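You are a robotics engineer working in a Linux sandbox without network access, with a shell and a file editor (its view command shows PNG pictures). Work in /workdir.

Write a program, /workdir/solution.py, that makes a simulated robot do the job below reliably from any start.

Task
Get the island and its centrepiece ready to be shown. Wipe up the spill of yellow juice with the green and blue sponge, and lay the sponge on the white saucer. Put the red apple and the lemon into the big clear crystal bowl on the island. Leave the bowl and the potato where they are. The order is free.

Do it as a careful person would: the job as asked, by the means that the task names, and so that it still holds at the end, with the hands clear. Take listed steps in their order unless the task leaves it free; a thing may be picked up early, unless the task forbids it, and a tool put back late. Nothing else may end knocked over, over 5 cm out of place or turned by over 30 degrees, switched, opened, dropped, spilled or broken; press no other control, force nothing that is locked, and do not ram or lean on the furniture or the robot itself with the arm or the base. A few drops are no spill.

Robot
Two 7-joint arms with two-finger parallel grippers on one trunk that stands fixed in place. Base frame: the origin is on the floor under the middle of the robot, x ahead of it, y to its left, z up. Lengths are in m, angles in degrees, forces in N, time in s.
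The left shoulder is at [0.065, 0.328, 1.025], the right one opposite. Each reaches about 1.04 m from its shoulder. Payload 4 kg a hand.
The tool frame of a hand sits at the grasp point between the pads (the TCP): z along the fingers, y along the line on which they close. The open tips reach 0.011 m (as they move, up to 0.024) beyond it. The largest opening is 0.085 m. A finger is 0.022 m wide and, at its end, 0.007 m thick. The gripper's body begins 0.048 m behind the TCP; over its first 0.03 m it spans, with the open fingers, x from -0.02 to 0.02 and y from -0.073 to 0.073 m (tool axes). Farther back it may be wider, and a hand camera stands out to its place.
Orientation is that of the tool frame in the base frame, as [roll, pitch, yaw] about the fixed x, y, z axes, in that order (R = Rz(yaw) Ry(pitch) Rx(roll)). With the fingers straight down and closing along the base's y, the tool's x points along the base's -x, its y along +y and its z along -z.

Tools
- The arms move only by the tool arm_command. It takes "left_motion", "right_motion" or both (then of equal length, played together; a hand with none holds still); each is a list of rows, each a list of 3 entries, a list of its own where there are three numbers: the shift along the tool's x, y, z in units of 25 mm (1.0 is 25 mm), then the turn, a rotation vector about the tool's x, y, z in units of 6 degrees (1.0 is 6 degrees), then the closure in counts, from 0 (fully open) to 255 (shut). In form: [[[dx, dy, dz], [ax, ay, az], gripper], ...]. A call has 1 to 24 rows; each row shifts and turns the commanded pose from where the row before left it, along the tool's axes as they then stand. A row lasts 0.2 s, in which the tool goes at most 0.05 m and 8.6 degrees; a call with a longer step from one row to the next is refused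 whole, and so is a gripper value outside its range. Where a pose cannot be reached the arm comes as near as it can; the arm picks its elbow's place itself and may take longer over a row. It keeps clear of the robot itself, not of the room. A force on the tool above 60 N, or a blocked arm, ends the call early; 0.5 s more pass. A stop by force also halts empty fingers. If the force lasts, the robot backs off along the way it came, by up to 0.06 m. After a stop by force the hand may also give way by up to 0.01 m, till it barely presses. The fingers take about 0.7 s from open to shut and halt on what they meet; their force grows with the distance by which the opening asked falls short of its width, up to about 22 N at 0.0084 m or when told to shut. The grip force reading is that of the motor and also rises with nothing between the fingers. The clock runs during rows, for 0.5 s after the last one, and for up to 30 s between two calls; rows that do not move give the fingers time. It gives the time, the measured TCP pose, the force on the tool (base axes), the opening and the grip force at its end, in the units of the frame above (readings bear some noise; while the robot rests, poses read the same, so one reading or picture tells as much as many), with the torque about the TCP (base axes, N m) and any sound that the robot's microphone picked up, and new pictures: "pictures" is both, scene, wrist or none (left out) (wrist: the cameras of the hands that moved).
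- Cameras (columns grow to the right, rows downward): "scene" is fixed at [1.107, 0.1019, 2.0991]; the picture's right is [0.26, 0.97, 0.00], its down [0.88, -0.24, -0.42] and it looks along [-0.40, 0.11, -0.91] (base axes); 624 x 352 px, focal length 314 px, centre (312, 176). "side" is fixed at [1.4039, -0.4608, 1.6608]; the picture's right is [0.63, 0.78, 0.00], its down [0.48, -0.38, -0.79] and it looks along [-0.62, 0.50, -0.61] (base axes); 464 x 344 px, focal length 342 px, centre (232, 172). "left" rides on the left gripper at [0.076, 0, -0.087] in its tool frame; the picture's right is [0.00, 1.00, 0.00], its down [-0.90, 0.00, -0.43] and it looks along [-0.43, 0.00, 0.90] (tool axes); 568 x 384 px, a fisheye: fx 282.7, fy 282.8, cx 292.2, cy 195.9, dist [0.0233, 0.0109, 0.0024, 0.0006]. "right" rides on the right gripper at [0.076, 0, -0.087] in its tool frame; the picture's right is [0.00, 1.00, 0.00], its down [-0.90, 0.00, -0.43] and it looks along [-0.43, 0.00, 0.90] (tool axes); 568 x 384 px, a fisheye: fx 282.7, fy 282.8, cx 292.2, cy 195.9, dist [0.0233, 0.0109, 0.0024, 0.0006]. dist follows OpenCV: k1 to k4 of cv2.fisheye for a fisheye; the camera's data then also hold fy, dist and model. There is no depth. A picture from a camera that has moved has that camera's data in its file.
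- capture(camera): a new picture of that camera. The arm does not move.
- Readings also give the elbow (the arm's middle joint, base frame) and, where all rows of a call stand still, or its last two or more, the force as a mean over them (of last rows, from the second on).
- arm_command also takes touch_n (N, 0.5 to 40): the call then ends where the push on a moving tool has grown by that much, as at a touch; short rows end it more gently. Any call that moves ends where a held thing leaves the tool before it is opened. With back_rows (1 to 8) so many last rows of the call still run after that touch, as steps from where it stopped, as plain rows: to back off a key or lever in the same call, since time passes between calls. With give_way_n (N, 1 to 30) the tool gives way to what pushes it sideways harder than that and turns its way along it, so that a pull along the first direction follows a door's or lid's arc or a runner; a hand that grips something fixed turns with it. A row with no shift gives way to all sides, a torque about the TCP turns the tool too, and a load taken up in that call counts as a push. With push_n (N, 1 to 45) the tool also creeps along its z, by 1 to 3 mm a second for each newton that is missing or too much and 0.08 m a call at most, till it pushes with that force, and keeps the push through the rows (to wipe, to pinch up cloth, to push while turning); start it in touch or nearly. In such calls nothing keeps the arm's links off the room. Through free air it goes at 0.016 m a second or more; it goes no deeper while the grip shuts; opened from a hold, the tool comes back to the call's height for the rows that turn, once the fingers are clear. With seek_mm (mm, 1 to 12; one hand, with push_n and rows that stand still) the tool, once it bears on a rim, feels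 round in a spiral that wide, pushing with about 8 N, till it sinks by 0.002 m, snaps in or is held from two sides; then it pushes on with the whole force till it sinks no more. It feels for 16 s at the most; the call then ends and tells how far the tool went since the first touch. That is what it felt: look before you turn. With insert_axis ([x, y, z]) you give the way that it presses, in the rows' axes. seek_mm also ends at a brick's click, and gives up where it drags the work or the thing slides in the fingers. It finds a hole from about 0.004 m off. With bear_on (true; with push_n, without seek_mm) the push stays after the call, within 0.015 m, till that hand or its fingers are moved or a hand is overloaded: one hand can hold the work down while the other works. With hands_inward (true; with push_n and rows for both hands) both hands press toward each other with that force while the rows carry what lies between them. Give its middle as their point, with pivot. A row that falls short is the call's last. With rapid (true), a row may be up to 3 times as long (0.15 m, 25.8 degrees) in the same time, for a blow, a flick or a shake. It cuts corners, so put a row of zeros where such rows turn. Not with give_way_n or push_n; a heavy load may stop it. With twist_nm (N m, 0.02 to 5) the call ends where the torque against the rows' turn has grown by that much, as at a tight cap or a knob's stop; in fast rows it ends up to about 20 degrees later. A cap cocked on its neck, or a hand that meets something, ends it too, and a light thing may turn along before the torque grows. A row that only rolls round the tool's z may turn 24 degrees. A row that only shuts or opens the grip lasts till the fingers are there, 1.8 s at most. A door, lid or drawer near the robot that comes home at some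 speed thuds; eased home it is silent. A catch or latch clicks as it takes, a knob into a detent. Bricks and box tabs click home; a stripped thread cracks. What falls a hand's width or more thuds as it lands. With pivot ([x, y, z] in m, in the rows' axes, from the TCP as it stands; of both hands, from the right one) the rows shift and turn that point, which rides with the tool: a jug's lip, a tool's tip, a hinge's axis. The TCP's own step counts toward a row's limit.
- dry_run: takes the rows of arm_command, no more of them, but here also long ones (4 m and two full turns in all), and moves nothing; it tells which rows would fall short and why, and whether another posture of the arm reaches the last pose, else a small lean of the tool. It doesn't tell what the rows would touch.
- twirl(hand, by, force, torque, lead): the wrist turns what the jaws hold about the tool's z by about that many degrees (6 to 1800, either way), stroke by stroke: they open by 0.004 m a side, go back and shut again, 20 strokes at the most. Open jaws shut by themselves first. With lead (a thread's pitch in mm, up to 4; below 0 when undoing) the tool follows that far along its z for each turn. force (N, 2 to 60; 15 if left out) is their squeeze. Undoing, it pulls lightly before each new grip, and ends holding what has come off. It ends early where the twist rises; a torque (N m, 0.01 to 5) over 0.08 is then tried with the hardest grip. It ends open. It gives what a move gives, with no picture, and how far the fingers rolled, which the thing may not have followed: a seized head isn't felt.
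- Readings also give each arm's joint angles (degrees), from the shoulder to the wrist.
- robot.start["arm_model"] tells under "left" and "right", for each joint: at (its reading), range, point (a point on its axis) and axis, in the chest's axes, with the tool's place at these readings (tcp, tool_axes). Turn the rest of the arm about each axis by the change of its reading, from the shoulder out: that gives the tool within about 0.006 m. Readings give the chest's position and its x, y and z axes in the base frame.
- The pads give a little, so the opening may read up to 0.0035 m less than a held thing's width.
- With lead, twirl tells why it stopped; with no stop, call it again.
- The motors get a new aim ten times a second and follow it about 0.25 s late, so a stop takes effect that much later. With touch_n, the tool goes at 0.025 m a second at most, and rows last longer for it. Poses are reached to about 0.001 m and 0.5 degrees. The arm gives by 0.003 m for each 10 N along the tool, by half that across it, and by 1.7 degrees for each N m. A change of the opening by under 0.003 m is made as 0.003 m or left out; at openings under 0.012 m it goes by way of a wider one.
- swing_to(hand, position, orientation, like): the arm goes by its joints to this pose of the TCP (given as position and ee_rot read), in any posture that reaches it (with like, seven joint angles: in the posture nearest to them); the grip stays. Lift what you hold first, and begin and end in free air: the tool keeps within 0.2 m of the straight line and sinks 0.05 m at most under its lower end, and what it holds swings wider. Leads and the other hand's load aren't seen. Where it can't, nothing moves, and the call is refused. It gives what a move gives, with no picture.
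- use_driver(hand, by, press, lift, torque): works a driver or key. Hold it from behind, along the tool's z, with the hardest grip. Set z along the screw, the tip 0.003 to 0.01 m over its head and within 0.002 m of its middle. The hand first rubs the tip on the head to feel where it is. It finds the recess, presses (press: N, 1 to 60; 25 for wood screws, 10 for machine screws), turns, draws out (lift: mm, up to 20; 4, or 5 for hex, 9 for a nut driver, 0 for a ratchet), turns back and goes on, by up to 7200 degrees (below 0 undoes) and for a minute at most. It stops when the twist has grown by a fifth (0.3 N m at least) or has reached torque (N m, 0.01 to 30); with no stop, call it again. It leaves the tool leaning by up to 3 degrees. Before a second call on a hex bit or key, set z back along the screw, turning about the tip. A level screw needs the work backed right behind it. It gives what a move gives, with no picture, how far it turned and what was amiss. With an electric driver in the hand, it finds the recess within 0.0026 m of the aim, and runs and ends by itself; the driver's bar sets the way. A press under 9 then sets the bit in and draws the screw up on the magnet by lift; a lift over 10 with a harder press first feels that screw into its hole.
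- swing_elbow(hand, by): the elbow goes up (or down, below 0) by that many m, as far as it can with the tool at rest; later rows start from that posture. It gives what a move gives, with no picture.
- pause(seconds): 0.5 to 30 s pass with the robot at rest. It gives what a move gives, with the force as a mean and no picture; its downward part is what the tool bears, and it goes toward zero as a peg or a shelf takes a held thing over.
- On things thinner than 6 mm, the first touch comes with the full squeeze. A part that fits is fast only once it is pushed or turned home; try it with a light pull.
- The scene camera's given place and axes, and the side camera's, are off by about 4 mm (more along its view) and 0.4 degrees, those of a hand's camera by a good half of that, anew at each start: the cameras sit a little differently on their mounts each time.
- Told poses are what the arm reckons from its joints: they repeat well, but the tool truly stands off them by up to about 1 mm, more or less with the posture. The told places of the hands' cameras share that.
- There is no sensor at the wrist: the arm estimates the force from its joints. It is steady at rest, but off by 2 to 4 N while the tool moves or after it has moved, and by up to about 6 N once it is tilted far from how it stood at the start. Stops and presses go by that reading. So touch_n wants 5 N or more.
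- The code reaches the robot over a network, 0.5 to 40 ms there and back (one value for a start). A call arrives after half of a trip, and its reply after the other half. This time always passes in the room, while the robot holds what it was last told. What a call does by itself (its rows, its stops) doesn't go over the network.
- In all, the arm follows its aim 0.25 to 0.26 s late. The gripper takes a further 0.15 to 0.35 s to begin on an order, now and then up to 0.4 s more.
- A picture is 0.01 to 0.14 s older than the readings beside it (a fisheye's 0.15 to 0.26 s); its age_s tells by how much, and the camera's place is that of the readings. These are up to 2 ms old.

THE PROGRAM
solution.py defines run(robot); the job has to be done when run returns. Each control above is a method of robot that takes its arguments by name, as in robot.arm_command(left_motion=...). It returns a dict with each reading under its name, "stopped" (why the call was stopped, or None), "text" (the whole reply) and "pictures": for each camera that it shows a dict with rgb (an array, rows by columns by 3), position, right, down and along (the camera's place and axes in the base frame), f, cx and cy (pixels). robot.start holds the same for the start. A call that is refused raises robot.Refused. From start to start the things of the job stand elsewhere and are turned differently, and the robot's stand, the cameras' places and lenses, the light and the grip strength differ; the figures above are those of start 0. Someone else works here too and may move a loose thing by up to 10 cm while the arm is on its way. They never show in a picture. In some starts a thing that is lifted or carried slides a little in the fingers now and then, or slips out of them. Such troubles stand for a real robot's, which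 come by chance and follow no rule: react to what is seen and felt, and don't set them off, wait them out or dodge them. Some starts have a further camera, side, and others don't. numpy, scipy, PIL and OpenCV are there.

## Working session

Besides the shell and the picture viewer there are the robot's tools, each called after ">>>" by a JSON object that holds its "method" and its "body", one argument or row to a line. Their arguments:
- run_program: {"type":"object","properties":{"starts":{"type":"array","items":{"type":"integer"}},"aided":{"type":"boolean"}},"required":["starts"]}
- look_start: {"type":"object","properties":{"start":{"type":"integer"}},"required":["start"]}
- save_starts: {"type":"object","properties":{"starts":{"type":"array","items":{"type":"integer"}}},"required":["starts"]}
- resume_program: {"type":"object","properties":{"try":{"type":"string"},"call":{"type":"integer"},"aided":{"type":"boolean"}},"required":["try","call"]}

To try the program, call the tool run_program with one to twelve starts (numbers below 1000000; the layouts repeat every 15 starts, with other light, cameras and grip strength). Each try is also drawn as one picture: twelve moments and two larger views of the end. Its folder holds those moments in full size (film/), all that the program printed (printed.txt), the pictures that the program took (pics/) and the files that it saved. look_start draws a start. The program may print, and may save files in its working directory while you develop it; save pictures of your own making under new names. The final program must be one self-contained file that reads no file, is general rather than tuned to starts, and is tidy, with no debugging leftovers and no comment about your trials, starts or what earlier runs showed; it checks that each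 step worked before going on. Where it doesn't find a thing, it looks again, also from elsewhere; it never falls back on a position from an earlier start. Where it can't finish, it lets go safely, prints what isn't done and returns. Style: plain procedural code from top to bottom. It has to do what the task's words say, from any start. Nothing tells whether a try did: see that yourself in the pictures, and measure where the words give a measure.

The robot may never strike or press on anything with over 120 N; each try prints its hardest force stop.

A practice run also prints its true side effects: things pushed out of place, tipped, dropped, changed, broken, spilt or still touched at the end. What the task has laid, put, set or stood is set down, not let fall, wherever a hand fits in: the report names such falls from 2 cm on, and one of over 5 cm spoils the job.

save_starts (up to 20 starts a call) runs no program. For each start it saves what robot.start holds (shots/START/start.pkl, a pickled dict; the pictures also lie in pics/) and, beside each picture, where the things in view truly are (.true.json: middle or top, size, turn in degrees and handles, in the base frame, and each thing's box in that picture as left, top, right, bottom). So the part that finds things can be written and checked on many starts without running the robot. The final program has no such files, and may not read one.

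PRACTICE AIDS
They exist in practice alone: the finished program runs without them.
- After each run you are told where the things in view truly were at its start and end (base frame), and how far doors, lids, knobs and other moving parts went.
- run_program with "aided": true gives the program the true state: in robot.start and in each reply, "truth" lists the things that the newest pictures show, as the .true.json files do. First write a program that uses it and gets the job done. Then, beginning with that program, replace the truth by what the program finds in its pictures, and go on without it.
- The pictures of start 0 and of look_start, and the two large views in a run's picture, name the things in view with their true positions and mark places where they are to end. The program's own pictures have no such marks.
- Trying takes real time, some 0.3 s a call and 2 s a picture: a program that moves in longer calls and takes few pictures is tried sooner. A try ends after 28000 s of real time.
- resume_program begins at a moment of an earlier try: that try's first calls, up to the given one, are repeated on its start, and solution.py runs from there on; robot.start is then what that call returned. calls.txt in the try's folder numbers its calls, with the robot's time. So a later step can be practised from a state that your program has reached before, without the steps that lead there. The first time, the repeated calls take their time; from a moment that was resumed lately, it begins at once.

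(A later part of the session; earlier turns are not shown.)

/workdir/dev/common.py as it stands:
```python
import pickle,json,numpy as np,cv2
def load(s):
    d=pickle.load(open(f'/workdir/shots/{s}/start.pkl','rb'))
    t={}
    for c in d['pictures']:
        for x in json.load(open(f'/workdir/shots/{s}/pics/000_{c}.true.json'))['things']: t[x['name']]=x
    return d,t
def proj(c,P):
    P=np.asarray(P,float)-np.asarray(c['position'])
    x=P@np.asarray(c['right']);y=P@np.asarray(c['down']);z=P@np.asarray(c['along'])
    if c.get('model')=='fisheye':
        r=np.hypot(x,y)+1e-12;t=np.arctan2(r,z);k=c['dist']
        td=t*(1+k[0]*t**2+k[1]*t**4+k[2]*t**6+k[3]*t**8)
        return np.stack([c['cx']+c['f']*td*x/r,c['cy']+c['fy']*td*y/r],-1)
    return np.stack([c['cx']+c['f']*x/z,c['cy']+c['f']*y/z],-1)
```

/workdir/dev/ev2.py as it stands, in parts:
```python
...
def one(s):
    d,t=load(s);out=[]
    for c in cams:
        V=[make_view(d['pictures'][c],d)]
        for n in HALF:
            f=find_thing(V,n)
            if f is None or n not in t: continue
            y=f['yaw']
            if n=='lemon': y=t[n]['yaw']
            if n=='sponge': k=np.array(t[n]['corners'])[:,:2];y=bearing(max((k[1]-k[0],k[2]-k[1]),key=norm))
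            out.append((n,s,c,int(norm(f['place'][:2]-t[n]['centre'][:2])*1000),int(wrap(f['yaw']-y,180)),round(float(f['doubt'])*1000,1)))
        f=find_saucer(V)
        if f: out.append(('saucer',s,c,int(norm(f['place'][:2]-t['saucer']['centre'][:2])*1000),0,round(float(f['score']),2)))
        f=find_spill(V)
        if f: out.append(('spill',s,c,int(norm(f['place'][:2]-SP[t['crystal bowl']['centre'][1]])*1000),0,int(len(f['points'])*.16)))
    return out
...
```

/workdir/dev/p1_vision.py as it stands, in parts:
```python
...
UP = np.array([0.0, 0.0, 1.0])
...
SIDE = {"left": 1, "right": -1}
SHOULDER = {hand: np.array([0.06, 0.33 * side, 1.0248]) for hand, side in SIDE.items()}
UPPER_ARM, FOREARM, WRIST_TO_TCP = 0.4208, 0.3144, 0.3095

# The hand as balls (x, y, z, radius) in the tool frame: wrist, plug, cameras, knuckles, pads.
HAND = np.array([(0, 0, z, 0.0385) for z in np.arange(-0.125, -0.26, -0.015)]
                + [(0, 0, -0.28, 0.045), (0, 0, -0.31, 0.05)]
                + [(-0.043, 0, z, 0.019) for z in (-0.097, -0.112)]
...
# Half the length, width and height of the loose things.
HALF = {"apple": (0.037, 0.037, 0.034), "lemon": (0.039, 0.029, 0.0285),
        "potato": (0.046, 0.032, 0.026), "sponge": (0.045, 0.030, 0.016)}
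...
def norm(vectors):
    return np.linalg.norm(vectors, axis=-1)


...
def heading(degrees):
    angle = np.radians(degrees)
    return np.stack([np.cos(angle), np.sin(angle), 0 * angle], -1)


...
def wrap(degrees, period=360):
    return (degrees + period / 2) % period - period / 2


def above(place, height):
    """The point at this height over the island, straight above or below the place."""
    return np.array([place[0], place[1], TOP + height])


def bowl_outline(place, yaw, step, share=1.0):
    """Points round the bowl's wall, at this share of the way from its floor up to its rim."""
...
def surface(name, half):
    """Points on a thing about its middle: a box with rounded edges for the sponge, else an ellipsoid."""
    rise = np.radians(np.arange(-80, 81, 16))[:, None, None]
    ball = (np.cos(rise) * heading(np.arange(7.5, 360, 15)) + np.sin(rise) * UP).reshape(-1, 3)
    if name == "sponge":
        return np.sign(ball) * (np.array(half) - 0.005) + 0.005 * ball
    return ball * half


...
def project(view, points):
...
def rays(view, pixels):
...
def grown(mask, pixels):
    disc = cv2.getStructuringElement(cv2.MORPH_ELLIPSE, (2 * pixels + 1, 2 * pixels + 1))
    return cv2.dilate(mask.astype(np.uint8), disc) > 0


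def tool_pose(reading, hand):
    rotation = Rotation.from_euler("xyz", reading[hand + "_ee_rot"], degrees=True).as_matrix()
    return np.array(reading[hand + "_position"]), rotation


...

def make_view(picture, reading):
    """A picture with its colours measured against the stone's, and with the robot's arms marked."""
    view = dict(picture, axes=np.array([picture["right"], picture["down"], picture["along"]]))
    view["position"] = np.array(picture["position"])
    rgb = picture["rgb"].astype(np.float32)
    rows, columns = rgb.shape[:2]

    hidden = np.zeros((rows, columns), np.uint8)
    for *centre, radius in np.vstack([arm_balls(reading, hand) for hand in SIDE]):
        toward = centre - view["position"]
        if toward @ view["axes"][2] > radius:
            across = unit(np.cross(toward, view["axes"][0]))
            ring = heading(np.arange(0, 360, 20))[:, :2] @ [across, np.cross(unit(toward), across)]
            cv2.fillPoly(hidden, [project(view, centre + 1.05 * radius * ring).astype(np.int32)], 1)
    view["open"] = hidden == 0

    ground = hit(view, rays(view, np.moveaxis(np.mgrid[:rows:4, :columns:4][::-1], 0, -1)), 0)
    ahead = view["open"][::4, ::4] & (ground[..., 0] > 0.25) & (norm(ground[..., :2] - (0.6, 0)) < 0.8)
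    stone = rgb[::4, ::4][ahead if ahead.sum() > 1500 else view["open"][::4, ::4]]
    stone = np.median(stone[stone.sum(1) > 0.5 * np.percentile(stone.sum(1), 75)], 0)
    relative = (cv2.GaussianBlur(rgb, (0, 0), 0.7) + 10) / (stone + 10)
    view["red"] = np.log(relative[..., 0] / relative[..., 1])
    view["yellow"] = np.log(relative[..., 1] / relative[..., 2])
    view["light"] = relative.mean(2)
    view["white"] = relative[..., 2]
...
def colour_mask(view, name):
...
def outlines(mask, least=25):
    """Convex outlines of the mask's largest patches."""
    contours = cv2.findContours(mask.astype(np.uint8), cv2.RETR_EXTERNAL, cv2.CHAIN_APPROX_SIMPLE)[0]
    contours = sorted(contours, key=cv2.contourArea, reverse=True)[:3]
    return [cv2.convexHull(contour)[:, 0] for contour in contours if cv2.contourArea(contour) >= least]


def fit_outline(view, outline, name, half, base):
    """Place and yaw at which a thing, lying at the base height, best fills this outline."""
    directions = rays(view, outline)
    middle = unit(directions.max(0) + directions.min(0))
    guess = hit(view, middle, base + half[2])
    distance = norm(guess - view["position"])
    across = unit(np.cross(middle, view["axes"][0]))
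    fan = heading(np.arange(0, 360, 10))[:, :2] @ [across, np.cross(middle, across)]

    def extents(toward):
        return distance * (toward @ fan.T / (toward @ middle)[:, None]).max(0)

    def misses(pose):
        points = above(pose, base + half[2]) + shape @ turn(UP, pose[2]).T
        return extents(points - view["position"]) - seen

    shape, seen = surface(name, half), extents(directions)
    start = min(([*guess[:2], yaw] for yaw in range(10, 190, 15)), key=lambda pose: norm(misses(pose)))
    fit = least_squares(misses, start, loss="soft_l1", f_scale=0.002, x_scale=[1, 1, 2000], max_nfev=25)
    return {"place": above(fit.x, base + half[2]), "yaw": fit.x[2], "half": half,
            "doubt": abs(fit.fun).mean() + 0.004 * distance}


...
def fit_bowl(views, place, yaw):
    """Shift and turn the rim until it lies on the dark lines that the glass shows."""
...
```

```bash
cd /workdir/dev; cat > ev3.py <<'E'
import glob,json
from common import load
import p1_vision as V
from p1_vision import *
def runview(f):
    c=json.load(open(f));c['rgb']=cv2.imread(f[:-4]+'png')[:,:,::-1].copy()
    hand='left' if 'left' in f else 'right';A=np.array([c['right'],c['down'],c['along']])
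    R=A.T@np.array([[0,1,0],[-.9025,0,-.4306],[-.4306,0,.9025]]);p=c['position']-R@[.0763,0,-.0875]
    rd={}
    for h,s in SIDE.items(): rd.update({h+'_position':[.37,.335*s,1.13],h+'_ee_rot':[180,0,180],h+'_elbow':[.1,.4*s,1.4]})
    rd[hand+'_position']=p;rd[hand+'_ee_rot']=Rotation.from_matrix(R).as_euler('xyz',degrees=True)
    return make_view(c,rd),p
if __name__=='__main__':
    ims=[]
    for run,b in (('006_start1',(1,.18)),('006_start3',(.95,-.37))):
        for f in sorted(glob.glob(f'../runs/{run}/pics/*t.json')):
            v,p=runview(f)
            if p[0]>.8 and p[2]>1.15:
                r=fit_bowl([v],np.array(b)+.012,169);print(f,((r['place'][:2]-b)*1000).round(1),round(r['yaw'],1),r['score'])
                im=np.dstack([v['lines']*255,v['lines']*255,v['lines']*255+60*~v['open']]).astype(np.uint8)
                for u in project(v,bowl_outline(b,169,3)): cv2.circle(im,tuple(u.astype(int)),1,(0,255,0))
                ims.append(cv2.resize(im,(426,288)))
    cv2.imwrite('o.png',np.vstack([np.hstack(ims[:4]),np.hstack(ims[4:8])]))
    data={'apple':[],'lemon':[]}
    for s in range(80):
        d,t=load(s)
        for c in('left','right'):
            v=make_view(d['pictures'][c],d)
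            for n in data:
                for o in outlines(colour_mask(v,n),2500):
                    if o.min()>4 and o[:,0].max()<560 and o[:,1].max()<232: data[n].append(({k:v[k] for k in('position','axes','f','cx','cy','dist')},o,t[n]))
    for n,opts in (('apple',[(1,.037,.037,.034),(.85,.037,.037,.033),(.75,.037,.037,.0325),(.75,.036,.036,.0325),(.65,.036,.036,.0325),(.85,.038,.038,.034)]),('lemon',[(1,.039,.029,.0285),(1,.041,.029,.0285),(1,.039,.028,.028)])):
        for pw,*half in opts:
            rise=np.radians(np.arange(-80,81,16))[:,None,None];ball=(np.cos(rise)**pw*heading(np.arange(7.5,360,15))+np.sign(rise)*abs(np.sin(rise))**pw*UP).reshape(-1,3)
            V.surface=lambda n,h:ball*h
            r=[(fit_outline(v,o,n,half,0),t) for v,o,t in data[n]];e=np.array([f['place'][:2]-t['centre'][:2] for f,t in r])*1000
            print(n,pw,half,len(r),'bias',e.mean(0).round(1),'sd',e.std(0).round(1),'doubt',np.mean([f['doubt'] for f,t in r]).round(4),'yaw',np.std([wrap(f['yaw']-t['yaw'],180) for f,t in r]).round(1))
E
python3 ev3.py
```

```text
../runs/006_start1/pics/010_left.json [ 3.9 -0.4] 169.6 0.1628578156232834
../runs/006_start1/pics/019_left.json [2.  1.1] 169.3 0.25002461671829224
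../runs/006_start1/pics/031_left.json [ 0.8 -2.2] 169.6 0.1673751175403595
../runs/006_start1/pics/040_left.json [2.5 0. ] 169.4 0.24407115578651428
../runs/006_start3/pics/010_right.json [ 3.7 -2.5] 169.4 0.11915183067321777
../runs/006_start3/pics/018_right.json [ 2.3 -3.3] 169.3 0.12795811891555786
../runs/006_start3/pics/030_right.json [ 1.9 -3.2] 169.5 0.11962023377418518
../runs/006_start3/pics/039_right.json [-0.1 -4.8] 168.9 0.143167182803154
apple 1 [0.037, 0.037, 0.034] 29 bias [-0.6 -0.2] sd [1.7 2.5] doubt 0.0036 yaw 49.3
apple 0.85 [0.037, 0.037, 0.033] 29 bias [-0.4 -0.8] sd [1.8 2.5] doubt 0.003 yaw 48.6
apple 0.75 [0.037, 0.037, 0.0325] 29 bias [-0.2 -1.2] sd [1.8 2.6] doubt 0.0025 yaw 63.7
apple 0.75 [0.036, 0.036, 0.0325] 29 bias [-0.3 -0.9] sd [1.8 2.5] doubt 0.0029 yaw 35.0
apple 0.65 [0.036, 0.036, 0.0325] 29 bias [-0.3 -1.1] sd [1.9 2.6] doubt 0.0023 yaw 53.6
apple 0.85 [0.038, 0.038, 0.034] 29 bias [-0.4 -0.7] sd [1.9 2.6] doubt 0.0026 yaw 42.8
lemon 1 [0.039, 0.029, 0.0285] 12 bias [-1.3 -0.7] sd [3.  2.6] doubt 0.0023 yaw 3.8
lemon 1 [0.041, 0.029, 0.0285] 12 bias [-1.  -0.5] sd [2.8 2.4] doubt 0.0031 yaw 3.5
lemon 1 [0.039, 0.028, 0.028] 12 bias [-1.2 -0.7] sd [3.  2.6] doubt 0.0022 yaw 3.6
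```

View /workdir/dev/o.png

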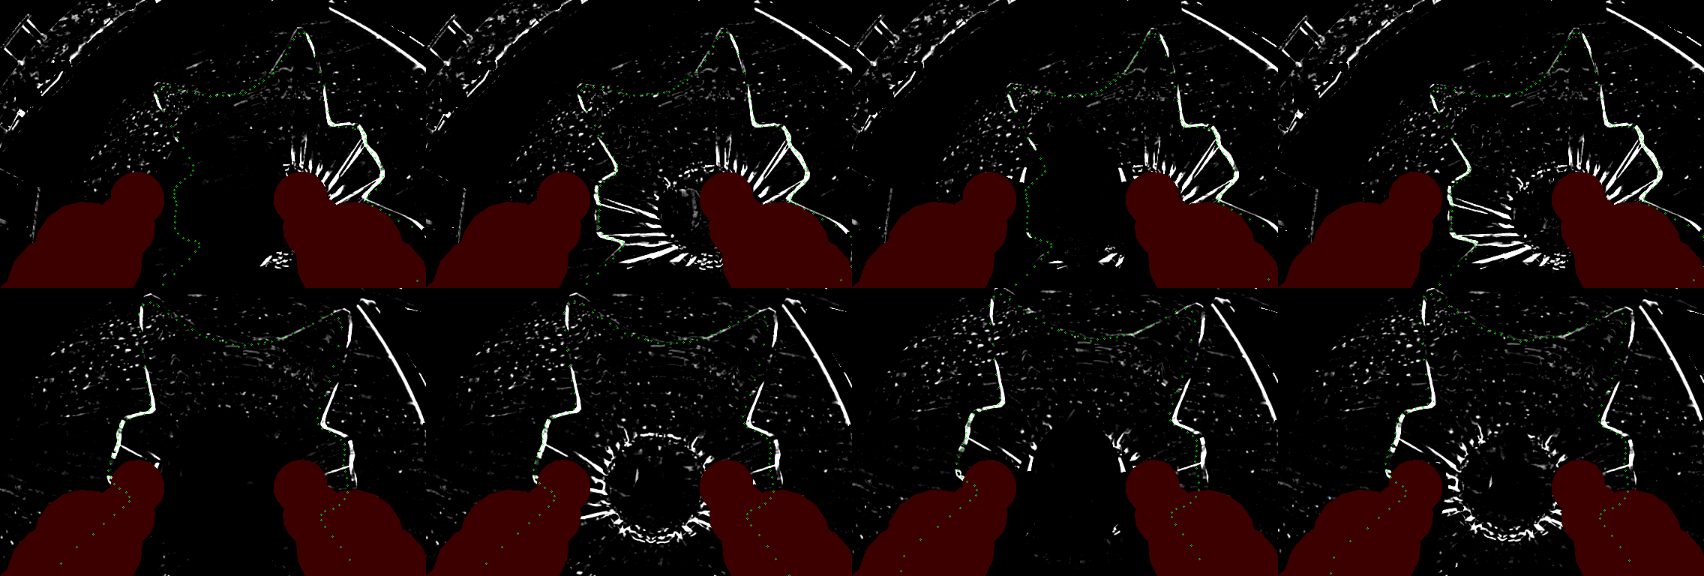

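```bash
cd /workdir/dev
cat > ev4.py <<'E'
from common import load
from p1_vision import *
def tips(rgb):
    g=cv2.GaussianBlur(rgb[...,0].astype(np.float32),(0,0),1)
    dx=np.gradient(g,axis=1);dy=np.gradient(g,axis=0)
    def peak(p):
        i=np.clip(p.argmax(),1,len(p)-2);return i+0.5*(p[i-1]-p[i+1])/(p[i-1]-2*p[i]+p[i+1]-1e-9)
    l=175+peak(np.median(dx[255:272,175:225],0));r=365+peak(-np.median(dx[255:272,365:415],0))
    li,ri=int(round(l)),int(round(r))
    tl=218+peak(-np.median(dy[218:262,li-17:li-6],1));tr=218+peak(-np.median(dy[218:262,ri+7:ri+18],1))
    return l,r,tl,tr
T=[];E=[]
for s in range(80):
    d,t=load(s)
    for c in('left','right'):
        p=d['pictures'][c];k=tips(p['rgb']);T.append(k);v=make_view(p,d)
        for n in('apple','lemon','sponge'):
            for o in outlines(colour_mask(v,n),2500):
                if o.min()>4 and o[:,0].max()<560 and o[:,1].max()<232:
                    f=fit_outline(v,o,n,HALF[n],0);E.append((*k,*(f['place'][:2]-t[n]['centre'][:2])*1000))
T=np.array(T);E=np.array(E)
F=lambda T:np.c_[(T[:,0]+T[:,1])/2,(T[:,2]+T[:,3])/2,T[:,1]-T[:,0],T[:,3]-T[:,2]]
print(np.percentile(F(T),[0,2,16,50,84,98,100],axis=0).round(1),F(T)[::2].mean(0),F(T)[1::2].mean(0))
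print(len(E),np.corrcoef(np.c_[F(E),E[:,4:]].T)[4:,:4].round(2),E[:,4:].std(0))
A=np.c_[F(E)[:,:3]-np.median(F(T),0)[:3],np.ones(len(E))];w=np.linalg.lstsq(A,E[:,4:],rcond=None)[0];print(w.round(2),(E[:,4:]-A@w).std(0))
print({(load(s)[0]['pictures'][c]['cx'],load(s)[0]['pictures'][c]['f']) for s in range(20) for c in('left','right')})
E
python3 ev4.py
```

```text
[[ 2.850e+02  2.300e+02  1.761e+02 -1.600e+00]
 [ 2.860e+02  2.318e+02  1.771e+02 -1.000e+00]
 [ 2.889e+02  2.342e+02  1.820e+02 -6.000e-01]
 [ 2.917e+02  2.382e+02  1.859e+02  1.000e-01]
 [ 2.953e+02  2.414e+02  1.911e+02  6.000e-01]
 [ 2.981e+02  2.446e+02  1.947e+02  1.100e+00]
 [ 2.990e+02  2.463e+02  1.991e+02  1.600e+00]] [2.92116372e+02 2.38107253e+02 1.86673879e+02 1.88395622e-02] [2.91607802e+02 2.37872746e+02 1.86122397e+02 9.55200628e-02]
66 [[-0.06  0.53 -0.27 -0.01]
 [ 0.37 -0.01 -0.18 -0.19]] [2.23377036 3.91304017]
[[-0.02  0.46]
 [ 0.56  0.12]
 [-0.3  -0.21]
 [-0.77 -0.29]] [1.41294997 3.51771735]
{(292.2, 282.7)}
```

```bash
cd /workdir/dev; python3 - <<'E'
s=open('p1_vision.py').read()
s=s.replace('''HALF = {"apple": (0.037, 0.037, 0.034),''','''HALF = {"apple": (0.037, 0.037, 0.0325),''')
s=s.replace('''    """Points on a thing about its middle: a box with rounded edges for the sponge, else an ellipsoid."""
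    rise = np.radians(np.arange(-80, 81, 16))[:, None, None]
    ball = (np.cos(rise) * heading(np.arange(7.5, 360, 15)) + np.sin(rise) * UP).reshape(-1, 3)
''','''    """Points on a thing about its middle: a rounded box, a blunt ball or an ellipsoid."""
    rise = np.radians(np.arange(-80, 81, 16))[:, None, None]
    power = 0.7 if name == "apple" else 1.0
    ball = (np.cos(rise) ** power * heading(np.arange(7.5, 360, 15))
            + np.sign(rise) * abs(np.sin(rise)) ** power * UP).reshape(-1, 3)
''')
s=s.replace('''def tool_pose(reading, hand):''','''def mount_error(picture):
    """How far a hand camera stands from its told place, along its own axes, judged by the open fingertips."""
    down, across = np.gradient(cv2.GaussianBlur(picture["rgb"][..., 0].astype(np.float32), (0, 0), 1))
    left = 175 + np.median(across[255:272, 175:225], 0).argmax()
    right = 365 + np.median(across[255:272, 365:415], 0).argmin()
    row = 218 + np.median(down[218:262, np.r_[left - 17:left - 6, right + 7:right + 18]], 1).argmin()
    middles = []
    for corners in (FINGERTIP_PIXELS, [(left, row), (right, row)]):
        pair = rays(dict(picture, axes=np.eye(3)), np.array(corners, float))
        middles.append(pair.mean(0) * FULL_OPENING / norm(pair[1] - pair[0]))
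    error = middles[0] - middles[1]
    return error if norm(error) < 0.013 else np.zeros(3)


def tool_pose(reading, hand):''')
s=s.replace('''WRIST_TO_TCP = 0.4208, 0.3144, 0.3095
''','''WRIST_TO_TCP = 0.4208, 0.3144, 0.3095
REACH = 0.7335                               # from shoulder to wrist, with the elbow all but straight
FULL_OPENING = 0.085
FINGERTIP_PIXELS = [(198.7, 238), (385.1, 238)]   # inner corners of the open fingers in a well-mounted hand camera
''')
s=s.replace('def make_view(picture, reading):','def make_view(picture, reading, error=(0, 0, 0)):').replace('''np.array(picture["position"])
''','''picture["position"] + np.array(error) @ view["axes"]
''')
s=s.replace('''    return {"place": above(fit.x, base + half[2]), "yaw": fit.x[2], "half": half,
            "doubt": abs(fit.fun).mean() + 0.004 * distance}''','''    whole = view["inner"][outline[:, 1], outline[:, 0]].all()
    return {"place": above(fit.x, base + half[2]), "yaw": fit.x[2], "half": half,
            "doubt": abs(fit.fun).mean() * (1 if whole else 1.5) + 0.004 * distance / middle[2] ** 2}''')
s=s.replace('''    view["open"] = hidden == 0
''','''    view["open"] = hidden == 0
    view["inner"] = ndimage.binary_erosion(view["open"], iterations=3)
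''')
open('p1_vision.py','w').write(s)
s=open('ev2.py').read().replace("V=[make_view(d['pictures'][c],d)]","V=[make_view(d['pictures'][c],d,mount_error(d['pictures'][c]) if c in SIDE else (0,0,0))]");open('ev2.py','w').write(s)
E
cat > ev4.py <<'E'
from common import load
from p1_vision import *
E={n:[] for n in HALF}
for s in range(80):
    d,t=load(s)
    for c in('left','right'):
        p=d['pictures'][c];vs=make_view(p,d),make_view(p,d,mount_error(p))
        for n in('apple','lemon','sponge'):
            for o in outlines(colour_mask(vs[0],n),2500):
                if o.min()>4 and o[:,0].max()<560 and o[:,1].max()<232:
                    E[n].append(np.concatenate([(fit_outline(v,o,n,HALF[n],0)['place'][:2]-t[n]['centre'][:2])*1000 for v in vs]))
for n in('apple','lemon','sponge'):
    e=np.array(E[n]);print(n,len(e),'med',np.median(e,0).round(1),'sd',e.std(0).round(1),'max',abs(e).max(0).round(1))
E
python3 ev4.py
```

```text
apple 29 med [-0.3 -0.9 -0.4 -0.1] sd [1.9 2.7 1.3 1.5] max [4.2 7.2 2.6 4.2]
lemon 12 med [-1.2 -1.3 -2.3 -2.2] sd [3.  2.6 1.9 3.1] max [6.  5.4 4.4 4.4]
sponge 25 med [-1.6 -1.9 -1.3 -1.9] sd [2.2 5.4 1.3 5.1] max [ 6.6 14.1  3.8 12.6]
```

```bash
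cd /workdir/dev; cat > ev5.py <<'E'
from common import load
from p1_vision import *
L=[]
for s in range(80):
    d,t=load(s)
    for c in('left','right'):
        p=d['pictures'][c];v=make_view(p,d,mount_error(p))
        for n in('lemon','sponge'):
            m=colour_mask(v,n)
            for o in outlines(m,2500):
                if o.min()>4 and o[:,0].max()<560 and o[:,1].max()<232:
                    f=fit_outline(v,o,n,HALF[n],0);e=norm(f['place'][:2]-t[n]['centre'][:2])*1000
                    im=p['rgb'][:,:,::-1].copy();cv2.polylines(im,[o],True,(0,0,255))
                    u=tuple(map(float,project(v,np.array(t[n]['centre']))));im=cv2.resize(cv2.getRectSubPix(im,(140,140),u),(280,280));cv2.putText(im,'%d %s %.1f'%(s,c,e),(2,15),0,.5,(255,0,0))
                    k=grown(m,12)&(v['yellow']<-.15)&(v['light']<.8)
                    L.append((n,e,im,(s,c,[np.median(v[x][k]).round(2).item() for x in('red','yellow','light')]) if k.any() else 0))
L.sort(key=lambda x:-x[1]);a=[x for x in L if x[0]=='sponge'];b=[x for x in L if x[0]=='lemon'];print([x[3] for x in a[:10]],[round(x[1]) for x in a])
cv2.imwrite('o.png',np.vstack([np.hstack([x[2] for x in a[:5]]),np.hstack([x[2] for x in b[:5]])]))
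E
python3 ev5.py
```

```text
[(41, 'right', [-0.11999999731779099, -0.30000001192092896, 0.5]), (56, 'right', [-0.18000000715255737, -0.3199999928474426, 0.49000000953674316]), (26, 'right', [-0.18000000715255737, -0.3100000023841858, 0.49000000953674316]), (61, 'left', [-0.1899999976158142, -0.3499999940395355, 0.49000000953674316]), (44, 'right', [-0.14000000059604645, -0.3499999940395355, 0.5]), (29, 'right', [-0.12999999523162842, -0.38999998569488525, 0.49000000953674316]), (1, 'left', [-0.20000000298023224, -0.3499999940395355, 0.5199999809265137]), (76, 'left', [-0.2199999988079071, -0.3799999952316284, 0.49000000953674316]), (11, 'right', [-0.2199999988079071, -0.3499999940395355, 0.49000000953674316]), (46, 'left', [-0.23000000417232513, -0.3799999952316284, 0.49000000953674316])] [13, 12, 11, 8, 7, 5, 5, 4, 4, 4, 4, 4, 3, 3, 3, 3, 3, 3, 3, 2, 2, 2, 2, 1, 1]
```

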